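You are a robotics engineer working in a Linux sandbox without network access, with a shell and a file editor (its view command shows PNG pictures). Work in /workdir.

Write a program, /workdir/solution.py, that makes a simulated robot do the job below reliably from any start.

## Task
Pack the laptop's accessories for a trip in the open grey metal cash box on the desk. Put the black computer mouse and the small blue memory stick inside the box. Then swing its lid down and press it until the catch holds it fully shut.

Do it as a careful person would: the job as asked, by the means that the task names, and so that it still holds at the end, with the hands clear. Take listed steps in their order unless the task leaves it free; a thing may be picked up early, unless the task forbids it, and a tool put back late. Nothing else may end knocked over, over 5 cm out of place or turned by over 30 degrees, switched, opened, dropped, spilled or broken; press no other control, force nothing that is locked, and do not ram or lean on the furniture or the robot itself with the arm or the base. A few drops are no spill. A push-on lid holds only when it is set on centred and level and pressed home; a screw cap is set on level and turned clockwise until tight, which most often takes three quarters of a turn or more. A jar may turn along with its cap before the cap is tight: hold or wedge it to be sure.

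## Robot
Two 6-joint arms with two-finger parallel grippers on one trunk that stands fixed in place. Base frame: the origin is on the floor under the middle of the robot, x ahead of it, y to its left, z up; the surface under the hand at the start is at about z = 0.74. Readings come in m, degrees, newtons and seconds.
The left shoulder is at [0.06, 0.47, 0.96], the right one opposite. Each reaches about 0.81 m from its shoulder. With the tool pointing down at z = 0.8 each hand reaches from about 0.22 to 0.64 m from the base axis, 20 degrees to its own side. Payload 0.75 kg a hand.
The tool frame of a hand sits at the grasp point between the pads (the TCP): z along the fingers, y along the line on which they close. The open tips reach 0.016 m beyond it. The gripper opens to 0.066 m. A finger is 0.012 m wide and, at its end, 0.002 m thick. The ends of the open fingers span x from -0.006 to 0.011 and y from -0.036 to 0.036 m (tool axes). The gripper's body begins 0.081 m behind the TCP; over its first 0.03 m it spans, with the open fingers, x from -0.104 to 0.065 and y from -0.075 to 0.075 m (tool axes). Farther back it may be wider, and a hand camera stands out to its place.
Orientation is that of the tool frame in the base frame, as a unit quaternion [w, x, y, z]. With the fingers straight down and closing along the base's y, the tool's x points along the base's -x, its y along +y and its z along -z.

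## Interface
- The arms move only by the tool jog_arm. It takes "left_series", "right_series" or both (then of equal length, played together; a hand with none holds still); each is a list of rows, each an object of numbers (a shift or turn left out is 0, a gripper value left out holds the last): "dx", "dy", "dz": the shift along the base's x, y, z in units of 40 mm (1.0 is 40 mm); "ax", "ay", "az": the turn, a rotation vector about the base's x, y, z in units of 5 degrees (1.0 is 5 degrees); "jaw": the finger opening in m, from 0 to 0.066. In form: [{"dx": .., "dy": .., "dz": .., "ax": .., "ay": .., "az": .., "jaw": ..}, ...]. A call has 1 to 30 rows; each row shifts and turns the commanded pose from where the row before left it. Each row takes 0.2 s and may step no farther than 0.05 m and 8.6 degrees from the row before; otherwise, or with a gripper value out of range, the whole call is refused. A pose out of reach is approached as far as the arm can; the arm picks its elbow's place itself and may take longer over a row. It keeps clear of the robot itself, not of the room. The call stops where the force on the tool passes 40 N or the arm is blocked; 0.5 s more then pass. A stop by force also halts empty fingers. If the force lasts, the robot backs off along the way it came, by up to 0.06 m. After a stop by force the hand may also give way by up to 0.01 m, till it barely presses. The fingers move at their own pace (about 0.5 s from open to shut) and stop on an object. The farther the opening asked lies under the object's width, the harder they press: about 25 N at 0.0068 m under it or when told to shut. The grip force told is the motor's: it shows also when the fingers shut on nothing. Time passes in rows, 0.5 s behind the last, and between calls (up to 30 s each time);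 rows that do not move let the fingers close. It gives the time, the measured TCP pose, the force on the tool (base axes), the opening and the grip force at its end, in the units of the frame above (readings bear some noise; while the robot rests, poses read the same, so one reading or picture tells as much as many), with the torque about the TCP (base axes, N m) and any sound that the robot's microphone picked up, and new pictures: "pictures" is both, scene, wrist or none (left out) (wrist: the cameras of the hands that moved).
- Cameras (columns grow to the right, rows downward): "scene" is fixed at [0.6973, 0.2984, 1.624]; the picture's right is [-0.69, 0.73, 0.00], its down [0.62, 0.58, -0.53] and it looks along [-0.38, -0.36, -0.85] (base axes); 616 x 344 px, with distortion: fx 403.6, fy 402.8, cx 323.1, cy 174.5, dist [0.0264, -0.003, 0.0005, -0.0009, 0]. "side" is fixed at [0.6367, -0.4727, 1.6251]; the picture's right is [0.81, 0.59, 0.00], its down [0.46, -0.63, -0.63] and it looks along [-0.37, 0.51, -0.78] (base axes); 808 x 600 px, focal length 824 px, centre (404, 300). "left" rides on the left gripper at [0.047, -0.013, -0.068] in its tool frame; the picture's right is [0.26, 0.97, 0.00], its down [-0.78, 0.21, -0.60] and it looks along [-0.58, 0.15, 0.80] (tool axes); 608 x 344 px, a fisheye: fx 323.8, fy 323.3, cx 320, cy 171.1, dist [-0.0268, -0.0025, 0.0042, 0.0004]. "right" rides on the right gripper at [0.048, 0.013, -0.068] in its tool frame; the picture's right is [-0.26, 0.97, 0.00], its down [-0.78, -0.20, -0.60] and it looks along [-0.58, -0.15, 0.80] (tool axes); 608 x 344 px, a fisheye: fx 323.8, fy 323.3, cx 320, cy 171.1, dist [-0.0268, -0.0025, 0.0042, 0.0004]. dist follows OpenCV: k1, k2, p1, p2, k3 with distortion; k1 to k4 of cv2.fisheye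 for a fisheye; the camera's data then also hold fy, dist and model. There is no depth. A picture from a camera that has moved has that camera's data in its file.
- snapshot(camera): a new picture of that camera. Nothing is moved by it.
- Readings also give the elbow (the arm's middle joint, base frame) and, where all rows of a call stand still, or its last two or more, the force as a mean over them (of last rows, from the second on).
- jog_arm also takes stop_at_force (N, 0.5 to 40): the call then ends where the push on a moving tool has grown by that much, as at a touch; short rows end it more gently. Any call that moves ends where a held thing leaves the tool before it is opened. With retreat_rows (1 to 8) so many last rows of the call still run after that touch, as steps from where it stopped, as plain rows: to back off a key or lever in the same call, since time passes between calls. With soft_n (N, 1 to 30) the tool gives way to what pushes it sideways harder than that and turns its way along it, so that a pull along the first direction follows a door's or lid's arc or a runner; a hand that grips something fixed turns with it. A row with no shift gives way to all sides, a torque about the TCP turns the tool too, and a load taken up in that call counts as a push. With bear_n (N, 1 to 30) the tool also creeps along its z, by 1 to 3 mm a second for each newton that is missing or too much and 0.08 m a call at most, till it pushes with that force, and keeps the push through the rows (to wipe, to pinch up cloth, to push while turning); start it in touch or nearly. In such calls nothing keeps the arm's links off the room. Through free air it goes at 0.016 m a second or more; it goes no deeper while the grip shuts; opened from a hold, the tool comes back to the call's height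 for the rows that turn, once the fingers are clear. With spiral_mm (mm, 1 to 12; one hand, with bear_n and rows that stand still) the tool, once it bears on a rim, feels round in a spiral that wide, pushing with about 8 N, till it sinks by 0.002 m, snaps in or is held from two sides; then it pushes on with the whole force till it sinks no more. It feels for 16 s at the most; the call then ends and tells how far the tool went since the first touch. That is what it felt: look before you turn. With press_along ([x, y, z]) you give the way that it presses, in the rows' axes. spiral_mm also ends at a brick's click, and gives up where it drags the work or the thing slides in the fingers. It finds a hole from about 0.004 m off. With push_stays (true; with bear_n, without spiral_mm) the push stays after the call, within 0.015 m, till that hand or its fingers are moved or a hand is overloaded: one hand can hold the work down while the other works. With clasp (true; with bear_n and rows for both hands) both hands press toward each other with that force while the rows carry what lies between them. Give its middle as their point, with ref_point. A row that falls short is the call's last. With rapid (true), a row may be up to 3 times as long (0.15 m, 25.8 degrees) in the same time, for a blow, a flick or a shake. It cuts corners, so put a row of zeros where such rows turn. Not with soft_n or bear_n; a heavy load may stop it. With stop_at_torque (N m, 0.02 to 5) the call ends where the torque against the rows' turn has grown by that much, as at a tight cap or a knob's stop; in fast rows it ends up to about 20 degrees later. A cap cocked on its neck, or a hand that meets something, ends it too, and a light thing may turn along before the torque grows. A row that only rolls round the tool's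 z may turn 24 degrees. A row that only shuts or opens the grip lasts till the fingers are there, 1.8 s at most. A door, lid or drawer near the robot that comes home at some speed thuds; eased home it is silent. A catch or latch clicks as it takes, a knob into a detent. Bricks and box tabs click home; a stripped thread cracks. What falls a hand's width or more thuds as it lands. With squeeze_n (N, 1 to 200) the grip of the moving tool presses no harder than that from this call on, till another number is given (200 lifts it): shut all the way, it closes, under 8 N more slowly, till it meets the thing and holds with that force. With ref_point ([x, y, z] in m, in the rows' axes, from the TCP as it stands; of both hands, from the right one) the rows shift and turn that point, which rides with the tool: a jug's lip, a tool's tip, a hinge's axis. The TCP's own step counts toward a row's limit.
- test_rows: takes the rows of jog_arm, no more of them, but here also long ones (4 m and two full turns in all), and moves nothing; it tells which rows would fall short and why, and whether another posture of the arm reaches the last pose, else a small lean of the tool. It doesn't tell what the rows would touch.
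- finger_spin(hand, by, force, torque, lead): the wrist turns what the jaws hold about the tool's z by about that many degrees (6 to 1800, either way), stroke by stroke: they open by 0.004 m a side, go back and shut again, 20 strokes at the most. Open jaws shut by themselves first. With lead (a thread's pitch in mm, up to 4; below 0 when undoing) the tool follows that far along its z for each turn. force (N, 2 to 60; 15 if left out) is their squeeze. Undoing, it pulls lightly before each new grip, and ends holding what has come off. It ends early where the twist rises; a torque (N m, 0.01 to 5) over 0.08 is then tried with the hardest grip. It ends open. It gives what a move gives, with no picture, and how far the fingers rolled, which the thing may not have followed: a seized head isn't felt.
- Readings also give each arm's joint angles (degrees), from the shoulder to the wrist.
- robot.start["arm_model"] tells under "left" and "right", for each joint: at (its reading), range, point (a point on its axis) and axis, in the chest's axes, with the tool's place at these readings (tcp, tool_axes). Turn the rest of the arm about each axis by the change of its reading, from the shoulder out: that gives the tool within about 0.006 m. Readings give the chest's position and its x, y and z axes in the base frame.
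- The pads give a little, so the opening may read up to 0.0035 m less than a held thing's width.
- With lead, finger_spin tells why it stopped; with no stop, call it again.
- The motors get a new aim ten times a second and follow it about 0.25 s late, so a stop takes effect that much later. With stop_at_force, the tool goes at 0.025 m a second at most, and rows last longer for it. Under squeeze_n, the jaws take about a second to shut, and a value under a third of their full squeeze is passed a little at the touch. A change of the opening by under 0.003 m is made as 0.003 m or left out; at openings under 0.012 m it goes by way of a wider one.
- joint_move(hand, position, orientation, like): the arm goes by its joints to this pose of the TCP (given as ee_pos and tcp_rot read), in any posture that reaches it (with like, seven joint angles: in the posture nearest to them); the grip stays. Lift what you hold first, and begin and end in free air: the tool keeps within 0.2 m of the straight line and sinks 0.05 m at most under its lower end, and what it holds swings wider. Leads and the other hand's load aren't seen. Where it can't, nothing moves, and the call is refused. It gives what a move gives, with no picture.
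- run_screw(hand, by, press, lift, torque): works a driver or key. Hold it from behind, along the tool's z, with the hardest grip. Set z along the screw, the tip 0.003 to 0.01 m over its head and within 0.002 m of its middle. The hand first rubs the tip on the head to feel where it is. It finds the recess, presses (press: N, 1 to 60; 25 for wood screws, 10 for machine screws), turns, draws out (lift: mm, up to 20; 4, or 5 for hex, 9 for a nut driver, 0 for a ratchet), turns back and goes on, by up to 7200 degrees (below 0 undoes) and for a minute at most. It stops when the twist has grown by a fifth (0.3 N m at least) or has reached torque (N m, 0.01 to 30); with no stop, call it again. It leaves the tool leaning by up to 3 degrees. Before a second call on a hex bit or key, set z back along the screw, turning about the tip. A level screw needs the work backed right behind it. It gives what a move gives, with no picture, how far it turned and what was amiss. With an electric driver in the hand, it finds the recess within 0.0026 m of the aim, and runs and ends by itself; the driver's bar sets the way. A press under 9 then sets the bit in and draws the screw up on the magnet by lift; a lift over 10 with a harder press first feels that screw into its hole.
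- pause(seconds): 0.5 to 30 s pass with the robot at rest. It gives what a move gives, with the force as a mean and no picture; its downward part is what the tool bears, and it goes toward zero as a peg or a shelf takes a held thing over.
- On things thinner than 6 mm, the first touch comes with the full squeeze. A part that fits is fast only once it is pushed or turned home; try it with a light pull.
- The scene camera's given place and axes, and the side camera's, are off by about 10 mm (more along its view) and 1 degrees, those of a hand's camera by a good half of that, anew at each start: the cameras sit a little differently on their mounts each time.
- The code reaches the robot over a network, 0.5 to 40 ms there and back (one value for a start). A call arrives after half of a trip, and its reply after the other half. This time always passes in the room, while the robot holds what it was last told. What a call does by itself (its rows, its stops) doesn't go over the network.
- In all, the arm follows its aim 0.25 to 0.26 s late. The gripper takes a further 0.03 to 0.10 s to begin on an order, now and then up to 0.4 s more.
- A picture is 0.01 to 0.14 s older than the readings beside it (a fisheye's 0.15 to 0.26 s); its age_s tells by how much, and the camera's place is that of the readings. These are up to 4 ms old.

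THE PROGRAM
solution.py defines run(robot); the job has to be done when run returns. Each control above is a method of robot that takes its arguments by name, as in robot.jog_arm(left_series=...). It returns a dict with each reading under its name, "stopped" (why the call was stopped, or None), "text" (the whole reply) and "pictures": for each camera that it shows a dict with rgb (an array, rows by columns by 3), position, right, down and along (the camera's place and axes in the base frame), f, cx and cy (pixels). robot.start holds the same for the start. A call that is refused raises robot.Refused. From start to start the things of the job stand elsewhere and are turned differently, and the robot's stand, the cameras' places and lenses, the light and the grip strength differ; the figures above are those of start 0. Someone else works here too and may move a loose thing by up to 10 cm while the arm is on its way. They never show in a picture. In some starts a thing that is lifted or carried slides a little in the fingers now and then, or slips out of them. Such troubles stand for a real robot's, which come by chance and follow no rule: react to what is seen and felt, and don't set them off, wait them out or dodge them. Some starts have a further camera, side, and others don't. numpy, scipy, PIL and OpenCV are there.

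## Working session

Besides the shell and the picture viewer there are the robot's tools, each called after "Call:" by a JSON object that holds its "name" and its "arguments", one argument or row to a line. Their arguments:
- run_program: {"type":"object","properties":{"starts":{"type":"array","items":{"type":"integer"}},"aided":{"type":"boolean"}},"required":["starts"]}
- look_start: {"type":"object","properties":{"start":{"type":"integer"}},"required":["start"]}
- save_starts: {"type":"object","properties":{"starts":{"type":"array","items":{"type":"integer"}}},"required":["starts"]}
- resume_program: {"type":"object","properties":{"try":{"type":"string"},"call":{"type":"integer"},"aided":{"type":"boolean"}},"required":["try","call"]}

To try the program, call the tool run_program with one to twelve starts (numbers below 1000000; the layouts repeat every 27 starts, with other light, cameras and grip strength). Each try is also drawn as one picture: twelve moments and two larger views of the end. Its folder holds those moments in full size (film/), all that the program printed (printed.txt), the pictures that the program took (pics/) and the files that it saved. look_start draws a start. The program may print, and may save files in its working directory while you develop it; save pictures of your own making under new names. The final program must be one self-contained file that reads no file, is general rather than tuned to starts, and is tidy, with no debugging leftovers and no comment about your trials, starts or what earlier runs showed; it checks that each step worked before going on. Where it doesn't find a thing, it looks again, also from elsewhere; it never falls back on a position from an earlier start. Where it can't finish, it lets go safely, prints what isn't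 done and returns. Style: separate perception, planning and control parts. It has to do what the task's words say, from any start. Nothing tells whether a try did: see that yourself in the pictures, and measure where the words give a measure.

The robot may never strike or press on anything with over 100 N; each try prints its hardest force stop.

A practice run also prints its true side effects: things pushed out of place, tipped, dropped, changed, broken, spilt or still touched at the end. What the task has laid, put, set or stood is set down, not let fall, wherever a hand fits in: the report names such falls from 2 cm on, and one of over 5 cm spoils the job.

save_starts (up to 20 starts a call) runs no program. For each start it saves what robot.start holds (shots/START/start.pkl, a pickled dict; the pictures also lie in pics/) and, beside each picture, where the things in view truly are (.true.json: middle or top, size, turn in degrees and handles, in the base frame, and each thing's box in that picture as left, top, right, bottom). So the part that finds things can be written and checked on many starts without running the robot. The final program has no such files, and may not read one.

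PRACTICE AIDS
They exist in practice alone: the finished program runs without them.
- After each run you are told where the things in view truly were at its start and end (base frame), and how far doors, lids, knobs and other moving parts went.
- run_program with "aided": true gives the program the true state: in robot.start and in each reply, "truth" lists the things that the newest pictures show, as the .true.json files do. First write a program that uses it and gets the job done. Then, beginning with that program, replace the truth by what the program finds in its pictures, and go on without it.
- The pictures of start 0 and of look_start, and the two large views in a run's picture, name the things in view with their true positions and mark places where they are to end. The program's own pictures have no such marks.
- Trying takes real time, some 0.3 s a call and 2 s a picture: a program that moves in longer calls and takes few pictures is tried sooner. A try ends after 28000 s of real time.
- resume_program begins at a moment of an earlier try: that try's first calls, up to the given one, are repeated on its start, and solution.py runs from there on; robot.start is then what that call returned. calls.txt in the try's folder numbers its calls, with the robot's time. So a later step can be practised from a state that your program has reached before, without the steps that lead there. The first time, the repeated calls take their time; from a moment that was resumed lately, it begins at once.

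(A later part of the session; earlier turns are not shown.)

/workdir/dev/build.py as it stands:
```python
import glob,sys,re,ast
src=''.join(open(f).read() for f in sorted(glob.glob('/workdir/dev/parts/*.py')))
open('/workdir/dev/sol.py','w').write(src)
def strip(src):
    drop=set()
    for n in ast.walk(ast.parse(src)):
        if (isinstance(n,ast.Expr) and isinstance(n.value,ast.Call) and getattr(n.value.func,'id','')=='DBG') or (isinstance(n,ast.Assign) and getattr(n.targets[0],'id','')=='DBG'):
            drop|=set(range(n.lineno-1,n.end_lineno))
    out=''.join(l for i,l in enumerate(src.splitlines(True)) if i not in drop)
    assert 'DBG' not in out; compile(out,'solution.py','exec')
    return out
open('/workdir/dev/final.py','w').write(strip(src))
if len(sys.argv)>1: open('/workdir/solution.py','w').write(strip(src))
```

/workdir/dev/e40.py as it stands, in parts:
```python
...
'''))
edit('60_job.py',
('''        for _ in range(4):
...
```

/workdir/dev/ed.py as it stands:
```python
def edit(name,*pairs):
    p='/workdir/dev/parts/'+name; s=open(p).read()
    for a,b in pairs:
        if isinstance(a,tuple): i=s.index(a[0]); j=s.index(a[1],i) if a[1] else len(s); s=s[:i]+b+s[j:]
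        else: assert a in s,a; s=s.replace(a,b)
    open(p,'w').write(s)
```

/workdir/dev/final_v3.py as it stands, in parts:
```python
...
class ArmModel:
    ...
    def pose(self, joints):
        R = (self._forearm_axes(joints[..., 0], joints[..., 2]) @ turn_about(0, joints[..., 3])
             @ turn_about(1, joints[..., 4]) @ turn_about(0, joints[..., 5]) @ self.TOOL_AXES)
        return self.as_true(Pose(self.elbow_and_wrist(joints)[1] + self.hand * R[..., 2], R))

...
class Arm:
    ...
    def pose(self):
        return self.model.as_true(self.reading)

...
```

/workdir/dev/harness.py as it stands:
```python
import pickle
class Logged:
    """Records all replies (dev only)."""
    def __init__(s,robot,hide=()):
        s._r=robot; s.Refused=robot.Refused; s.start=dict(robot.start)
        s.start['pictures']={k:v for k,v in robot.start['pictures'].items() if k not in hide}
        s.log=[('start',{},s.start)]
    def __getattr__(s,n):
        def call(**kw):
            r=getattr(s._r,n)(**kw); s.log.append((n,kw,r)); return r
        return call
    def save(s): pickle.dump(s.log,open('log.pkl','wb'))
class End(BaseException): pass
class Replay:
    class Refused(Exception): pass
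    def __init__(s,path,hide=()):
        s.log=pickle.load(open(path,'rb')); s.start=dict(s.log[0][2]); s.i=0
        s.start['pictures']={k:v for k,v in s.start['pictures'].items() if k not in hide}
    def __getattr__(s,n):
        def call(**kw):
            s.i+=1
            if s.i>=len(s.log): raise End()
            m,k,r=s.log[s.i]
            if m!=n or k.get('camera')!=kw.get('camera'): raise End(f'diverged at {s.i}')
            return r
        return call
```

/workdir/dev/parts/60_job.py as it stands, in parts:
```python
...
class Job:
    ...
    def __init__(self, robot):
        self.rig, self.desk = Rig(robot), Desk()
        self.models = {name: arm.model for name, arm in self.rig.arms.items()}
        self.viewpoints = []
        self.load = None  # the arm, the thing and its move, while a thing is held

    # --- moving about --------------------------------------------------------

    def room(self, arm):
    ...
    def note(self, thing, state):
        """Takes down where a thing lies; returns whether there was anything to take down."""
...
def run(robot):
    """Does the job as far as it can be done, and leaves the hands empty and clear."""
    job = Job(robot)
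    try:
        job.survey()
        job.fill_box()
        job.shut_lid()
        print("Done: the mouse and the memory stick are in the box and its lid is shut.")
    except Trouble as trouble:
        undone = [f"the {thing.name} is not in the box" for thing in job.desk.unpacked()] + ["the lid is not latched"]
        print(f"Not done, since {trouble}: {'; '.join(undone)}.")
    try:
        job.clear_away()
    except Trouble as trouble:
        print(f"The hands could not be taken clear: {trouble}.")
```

Call:
{"name": "run_program", "arguments": {
  "starts": [1037,1038]
}}

```text
start 1037: the program ran to its end; ended at 371 s after 287 calls; force stops 0; side effects: none; picture: runs/033_start1037/film.png
truly, at the start (base frame, m): computer mouse middle [0.475, 0.077, 0.757], turned -172.0 degrees; cash box top [0.34, -0.124, 0.744], turned -118.0 degrees; memory stick middle [0.238, 0.19, 0.744], turned 77.0 degrees; cash box lid middle [0.455, -0.185, 0.874], turned to 105.0 degrees (shut 0.0, open 105.0); cash box middle [0.34, -0.124, 0.766], turned -118.0 degrees; laptop enter key middle [0.457, 0.242, 0.757], slid to -0.0 (shut 0.0, open 0.001); laptop period key middle [0.434, 0.288, 0.757], slid to -0.0 (shut 0.0, open 0.001); laptop semicolon key middle [0.457, 0.277, 0.757], slid to -0.0 (shut 0.0, open 0.001); laptop delete key middle [0.502, 0.238, 0.757], slid to -0.0 (shut 0.0, open 0.001); laptop p key middle [0.479, 0.277, 0.757], slid to -0.0 (shut 0.0, open 0.001); laptop power button middle [0.532, 0.22, 0.757], slid to -0.0 (shut 0.0, open 0.001); laptop comma key middle [0.434, 0.311, 0.757], slid to -0.0 (shut 0.0, open 0.001); laptop l key middle [0.457, 0.299, 0.757], slid to -0.0 (shut 0.0, open 0.001); laptop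 zero key middle [0.502, 0.277, 0.757], slid to -0.0 (shut 0.0, open 0.001); laptop o key middle [0.479, 0.299, 0.757], slid to -0.0 (shut 0.0, open 0.001)
truly, at the end (base frame, m): computer mouse middle [0.352, -0.091, 0.761], turned 152.0 degrees; memory stick middle [0.313, -0.198, 0.748], turned 102.0 degrees; cash box lid middle [0.338, -0.123, 0.816], turned to -0.0 degrees (shut 0.0, open 105.0); tied cable hank middle [0.486, -0.726, 0.778], turned -29.0 degrees; tied cable hank middle [0.42, -0.835, 0.763], turned -30.0 degrees; tied cable hank middle [0.484, -0.722, 0.758], turned -34.0 degrees; laptop z key middle [0.434, 0.468, 0.757], slid to -0.0 (shut 0.0, open 0.001)
truly, parts that move: cash box lid turns from 0 (shut) to 105 (open) degrees: 105 at the start, -0 to 105 on the way, -0 at the end; laptop enter key slides from 0 (shut) to 1 (open) mm: -0 at the start, -0 to -0 on the way, -0 at the end; laptop period key slides from 0 (shut) to 1 (open) mm: -0 at the start, -0 to -0 on the way, -0 at the end; laptop semicolon key slides from 0 (shut) to 1 (open) mm: -0 at the start, -0 to -0 on the way, -0 at the end; laptop delete key slides from 0 (shut) to 1 (open) mm: -0 at the start, -0 to -0 on the way, -0 at the end; laptop p key slides from 0 (shut) to 1 (open) mm: -0 at the start, -0 to -0 on the way, -0 at the end; laptop power button slides from 0 (shut) to 1 (open) mm: -0 at the start, -0 to -0 on the way, -0 at the end; laptop comma key slides from 0 (shut) to 1 (open) mm: -0 at the start, -0 to -0 on the way, -0 at the end
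Trying again: the computer mouse is not where it was expected.
Trying again: the left arm stopped in row 1 (left hand): the held thing left the tool.
Done: the mouse and the memory stick are in the box and its lid is shut.

start 1038: the program ran to its end; ended at 316 s after 226 calls; force stops 0; side effects: none; picture: runs/033_start1038/film.png
truly, at the start (base frame, m): computer mouse middle [0.389, 0.095, 0.757], turned -82.0 degrees; cash box top [0.399, -0.132, 0.744], turned 155.0 degrees; memory stick middle [0.237, 0.085, 0.744], turned 110.0 degrees; cash box lid middle [0.343, -0.249, 0.874], turned to 105.0 degrees (shut 0.0, open 105.0); cash box middle [0.399, -0.132, 0.766], turned 155.0 degrees; laptop enter key middle [0.457, 0.242, 0.757], slid to -0.0 (shut 0.0, open 0.001); laptop period key middle [0.434, 0.288, 0.757], slid to -0.0 (shut 0.0, open 0.001); laptop semicolon key middle [0.457, 0.277, 0.757], slid to -0.0 (shut 0.0, open 0.001); laptop delete key middle [0.502, 0.238, 0.757], slid to -0.0 (shut 0.0, open 0.001); laptop comma key middle [0.434, 0.311, 0.757], slid to -0.0 (shut 0.0, open 0.001); laptop p key middle [0.479, 0.277, 0.757], slid to -0.0 (shut 0.0, open 0.001); laptop l key middle [0.457, 0.299, 0.757], slid to -0.0 (shut 0.0, open 0.001); laptop power button middle [0.532, 0.22, 0.757], slid to -0.0 (shut 0.0, open 0.001); laptop m key middle [0.434, 0.333, 0.757], slid to -0.0 (shut 0.0, open 0.001); laptop o key middle [0.479, 0.299, 0.757], slid to -0.0 (shut 0.0, open 0.001); laptop zero key middle [0.502, 0.277, 0.757], slid to -0.0 (shut 0.0, open 0.001)
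truly, at the end (base frame, m): computer mouse middle [0.434, -0.172, 0.761], turned 118.0 degrees; cash box top [0.399, -0.132, 0.744], turned 155.0 degrees; memory stick middle [0.354, -0.104, 0.748], turned -163.0 degrees; cash box lid middle [0.4, -0.13, 0.816], turned to -0.0 degrees (shut 0.0, open 105.0); document envelope middle [0.541, 0.774, 0.895], turned -91.0 degrees; tied cable hank middle [0.486, -0.726, 0.778], turned -29.0 degrees; laptop shift key middle [0.434, 0.495, 0.757], slid to -0.0 (shut 0.0, open 0.001); tied cable hank middle [0.42, -0.835, 0.763], turned -30.0 degrees; report middle [0.554, 0.784, 0.885], turned -88.0 degrees; time book middle [0.553, 0.773, 0.875], turned -88.0 degrees; tied cable hank middle [0.484, -0.722, 0.758], turned -34.0 degrees
truly, parts that move: cash box lid turns from 0 (shut) to 105 (open) degrees: 105 at the start, -0 to 105 on the way, -0 at the end; laptop enter key slides from 0 (shut) to 1 (open) mm: -0 at the start, -0 to -0 on the way, -0 at the end; laptop period key slides from 0 (shut) to 1 (open) mm: -0 at the start, -0 to -0 on the way, -0 at the end; laptop semicolon key slides from 0 (shut) to 1 (open) mm: -0 at the start, -0 to -0 on the way, -0 at the end; laptop delete key slides from 0 (shut) to 1 (open) mm: -0 at the start, -0 to -0 on the way, -0 at the end; laptop comma key slides from 0 (shut) to 1 (open) mm: -0 at the start, -0 to -0 on the way, -0 at the end; laptop p key slides from 0 (shut) to 1 (open) mm: -0 at the start, -0 to -0 on the way, -0 at the end; laptop l key slides from 0 (shut) to 1 (open) mm: -0 at the start, -0 to -0 on the way, -0 at the end
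Done: the mouse and the memory stick are in the box and its lid is shut.
```

```bash
cd /workdir; sed -n 26,56p runs/032_start1037/calls.txt | tr '\n' ';'; cat > solution.py <<'E'
def run(robot):
    s=robot.start
    print({k:v for k,v in s.items() if k.startswith('left') or k in('stopped','heard','clock')})
E
```

```text
26 83.0 s jog_arm;27 83.0 s snapshot;28 84.0 s jog_arm;29 84.0 s snapshot;30 84.8 s jog_arm;31 85.5 s jog_arm;32 86.3 s jog_arm;33 87.0 s jog_arm;34 87.8 s jog_arm;35 88.5 s jog_arm;36 89.2 s jog_arm;37 90.0 s jog_arm;38 90.7 s jog_arm;39 91.4 s jog_arm;40 92.2 s jog_arm;41 92.9 s jog_arm;42 93.6 s jog_arm;43 94.4 s jog_arm;44 95.1 s jog_arm;45 95.9 s jog_arm;46 97.0 s jog_arm;47 97.7 s jog_arm;48 98.7 s jog_arm;49 99.6 s jog_arm;50 100.5 s jog_arm;51 102.1 s jog_arm;52 106.7 s jog_arm;53 113.6 s jog_arm;54 117.4 s jog_arm;55 123.7 s jog_arm;56 123.8 s snapshot;
```

Call:
{"name": "resume_program", "arguments": {
  "try": "032_start1037",
  "call": 52
}}

```text
start 1037: the program ran to its end; ended at 107 s after 0 calls; force stops 0; side effects: mouse was dropped, not set down; computer mouse was let fall 10 cm into its place; picture: runs/034_start1037/film.png
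truly, at the start (base frame, m): computer mouse middle [0.475, 0.077, 0.757], turned -172.0 degrees; cash box top [0.34, -0.124, 0.744], turned -118.0 degrees; memory stick middle [0.238, 0.19, 0.744], turned 77.0 degrees; cash box lid middle [0.455, -0.185, 0.874], turned to 105.0 degrees (shut 0.0, open 105.0); cash box middle [0.34, -0.124, 0.766], turned -118.0 degrees; laptop enter key middle [0.457, 0.242, 0.757], slid to -0.0 (shut 0.0, open 0.001); laptop period key middle [0.434, 0.288, 0.757], slid to -0.0 (shut 0.0, open 0.001); laptop semicolon key middle [0.457, 0.277, 0.757], slid to -0.0 (shut 0.0, open 0.001); laptop delete key middle [0.502, 0.238, 0.757], slid to -0.0 (shut 0.0, open 0.001); laptop p key middle [0.479, 0.277, 0.757], slid to -0.0 (shut 0.0, open 0.001); laptop power button middle [0.532, 0.22, 0.757], slid to -0.0 (shut 0.0, open 0.001); laptop comma key middle [0.434, 0.311, 0.757], slid to -0.0 (shut 0.0, open 0.001); laptop l key middle [0.457, 0.299, 0.757], slid to -0.0 (shut 0.0, open 0.001); laptop zero key middle [0.502, 0.277, 0.757], slid to -0.0 (shut 0.0, open 0.001); laptop o key middle [0.479, 0.299, 0.757], slid to -0.0 (shut 0.0, open 0.001)
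truly, at the end (base frame, m): computer mouse middle [0.364, -0.123, 0.765], turned 151.0 degrees; cash box top [0.34, -0.124, 0.744], turned -118.0 degrees; memory stick middle [0.238, 0.19, 0.744], turned 77.0 degrees; cash box lid middle [0.455, -0.185, 0.874], turned to 105.0 degrees (shut 0.0, open 105.0); cash box middle [0.34, -0.124, 0.766], turned -118.0 degrees; phone stand middle [0.649, -0.025, 0.783], turned -90.0 degrees; laptop enter key middle [0.457, 0.242, 0.757], slid to -0.0 (shut 0.0, open 0.001); laptop power button middle [0.532, 0.22, 0.757], slid to -0.0 (shut 0.0, open 0.001); laptop delete key middle [0.502, 0.238, 0.757], slid to -0.0 (shut 0.0, open 0.001); ballpoint pen middle [0.661, 0.129, 0.818], turned 15.0 degrees; ballpoint pen middle [0.676, 0.115, 0.818], turned 75.0 degrees; laptop semicolon key middle [0.457, 0.277, 0.757], slid to -0.0 (shut 0.0, open 0.001); pencil middle [0.666, 0.147, 0.822], turned -45.0 degrees; laptop period key middle [0.434, 0.288, 0.757], slid to -0.0 (shut 0.0, open 0.001); laptop p key middle [0.479, 0.277, 0.757], slid to -0.0 (shut 0.0, open 0.001); pen mug middle [0.68, 0.118, 0.792], turned 0.0 degrees
truly, parts that move: cash box lid turns from 0 (shut) to 105 (open) degrees: 105 at the start, 105 to 105 on the way, 105 at the end; laptop enter key slides from 0 (shut) to 1 (open) mm: -0 at the start, -0 to -0 on the way, -0 at the end; laptop period key slides from 0 (shut) to 1 (open) mm: -0 at the start, -0 to -0 on the way, -0 at the end; laptop semicolon key slides from 0 (shut) to 1 (open) mm: -0 at the start, -0 to -0 on the way, -0 at the end; laptop delete key slides from 0 (shut) to 1 (open) mm: -0 at the start, -0 to -0 on the way, -0 at the end; laptop p key slides from 0 (shut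) to 1 (open) mm: -0 at the start, -0 to -0 on the way, -0 at the end; laptop power button slides from 0 (shut) to 1 (open) mm: -0 at the start, -0 to -0 on the way, -0 at the end; laptop comma key slides from 0 (shut) to 1 (open) mm: -0 at the start, -0 to -0 on the way, -0 at the end
{'stopped': 'stopped in row 17 (left hand): the held thing left the tool; the commanded pose is now the measured one', 'clock': 106.7, 'left_ee_pos': [0.3714, -0.0559, 0.8627], 'left_tcp_rot': [-0.03, 0.966, -0.153, 0.205], 'left_ft_force': [7.6, -16.3, 3.1], 'left_ft_torque': [0.47, 0.08, 0.16], 'left_gripper_width': 0.0, 'left_grasp_force': 18.6, 'left_joint angles': [66.3, 53.5, 0.0, 45.2, -22.9, 72.3, -126.4], 'left_elbow': [0.1711, 0.2169, 1.091], "left joints allow a turn about the tool's z of": [40.0, -300.0]}
```

```bash
cd /workdir/dev; cat > e42.py <<'E'
from ed import edit
edit('60_job.py',
('''        self.load = None  # the arm, the thing and its move, while a thing is held
''','''        self.load = None  # the arm, the thing and its move, while a thing is held
        self.fallen = set()  # things that lie where they slipped from the fingers
'''),
('''        self.load = None
        self.note(thing, state)
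''','''        self.load = None
        self.fallen.discard(thing)
        self.note(thing, state)
'''),
('''            self.load = None
            self.desk.things[thing][:2] = arm.pose.p[:2]
''','''            self.load = None
            self.fallen.add(thing)
            self.desk.things[thing][:2] = arm.pose.p[:2]
'''),
('''        print("Done: the mouse and the memory stick are in the box and its lid is shut.")
''','''        print("The mouse and the memory stick are in the box and its lid is shut.")
'''),
('''        print(f"The hands could not be taken clear: {trouble}.")
''','''        print(f"The hands could not be taken clear: {trouble}.")
    for thing in job.fallen:
        print(f"Not done with care: the {thing.name} was not set down, but lies where it fell from the fingers.")
'''))
E
python e42.py && python build.py final && cp ../solution.py final_v4.py && md5sum final_v4.py ../solution.py; diff final_v3.py final_v4.py; cat devresume.py
```

```text
a6d3132366cb59ed794e139a1c5e4343  final_v4.py
a6d3132366cb59ed794e139a1c5e4343  ../solution.py
1540a1541
>         self.fallen = set()  # things that lie where they slipped from the fingers
1780a1782
>         self.fallen.discard(thing)
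1833a1836
>             self.fallen.add(thing)
1971c1974
<         print("Done: the mouse and the memory stick are in the box and its lid is shut.")
---
>         print("The mouse and the memory stick are in the box and its lid is shut.")
1978a1982,1983
>     for thing in job.fallen:
>         print(f"Not done with care: the {thing.name} was not set down, but lies where it fell from the fingers.")
import sys
sys.path.insert(0,'/workdir/dev')
import sol,pickle
from harness import Logged
RUN,CALL='/workdir/runs/020_start149',50
class Resumed:
    """Feeds the logged replies up to the resumed call, then goes live (dev only)."""
    def __init__(s,robot):
        s._r=robot; s.Refused=robot.Refused; s.old=pickle.load(open(RUN+'/log.pkl','rb')); s.start=s.old[0][2]; s.i=0
    def __getattr__(s,n):
        def call(**kw):
            s.i+=1
            if s.i>CALL: return getattr(s._r,n)(**kw)
            m,k,r=s.old[s.i]
            assert m==n and k.get('camera')==kw.get('camera') and set(k)==set(kw),f'diverged at {s.i}'
            return r
        return call
def run(robot):
    robot=Logged(Resumed(robot)); f=open('dbg.txt','w')
    def dbg(*a): print('[%d]'%(len(robot.log)-1),*a,file=f,flush=True)
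    sol.DBG=dbg
    def pr(*a): dbg('PRINT',*a); print(*a)
    sol.print=pr
    try: sol.run(robot)
    finally: robot.save()
```

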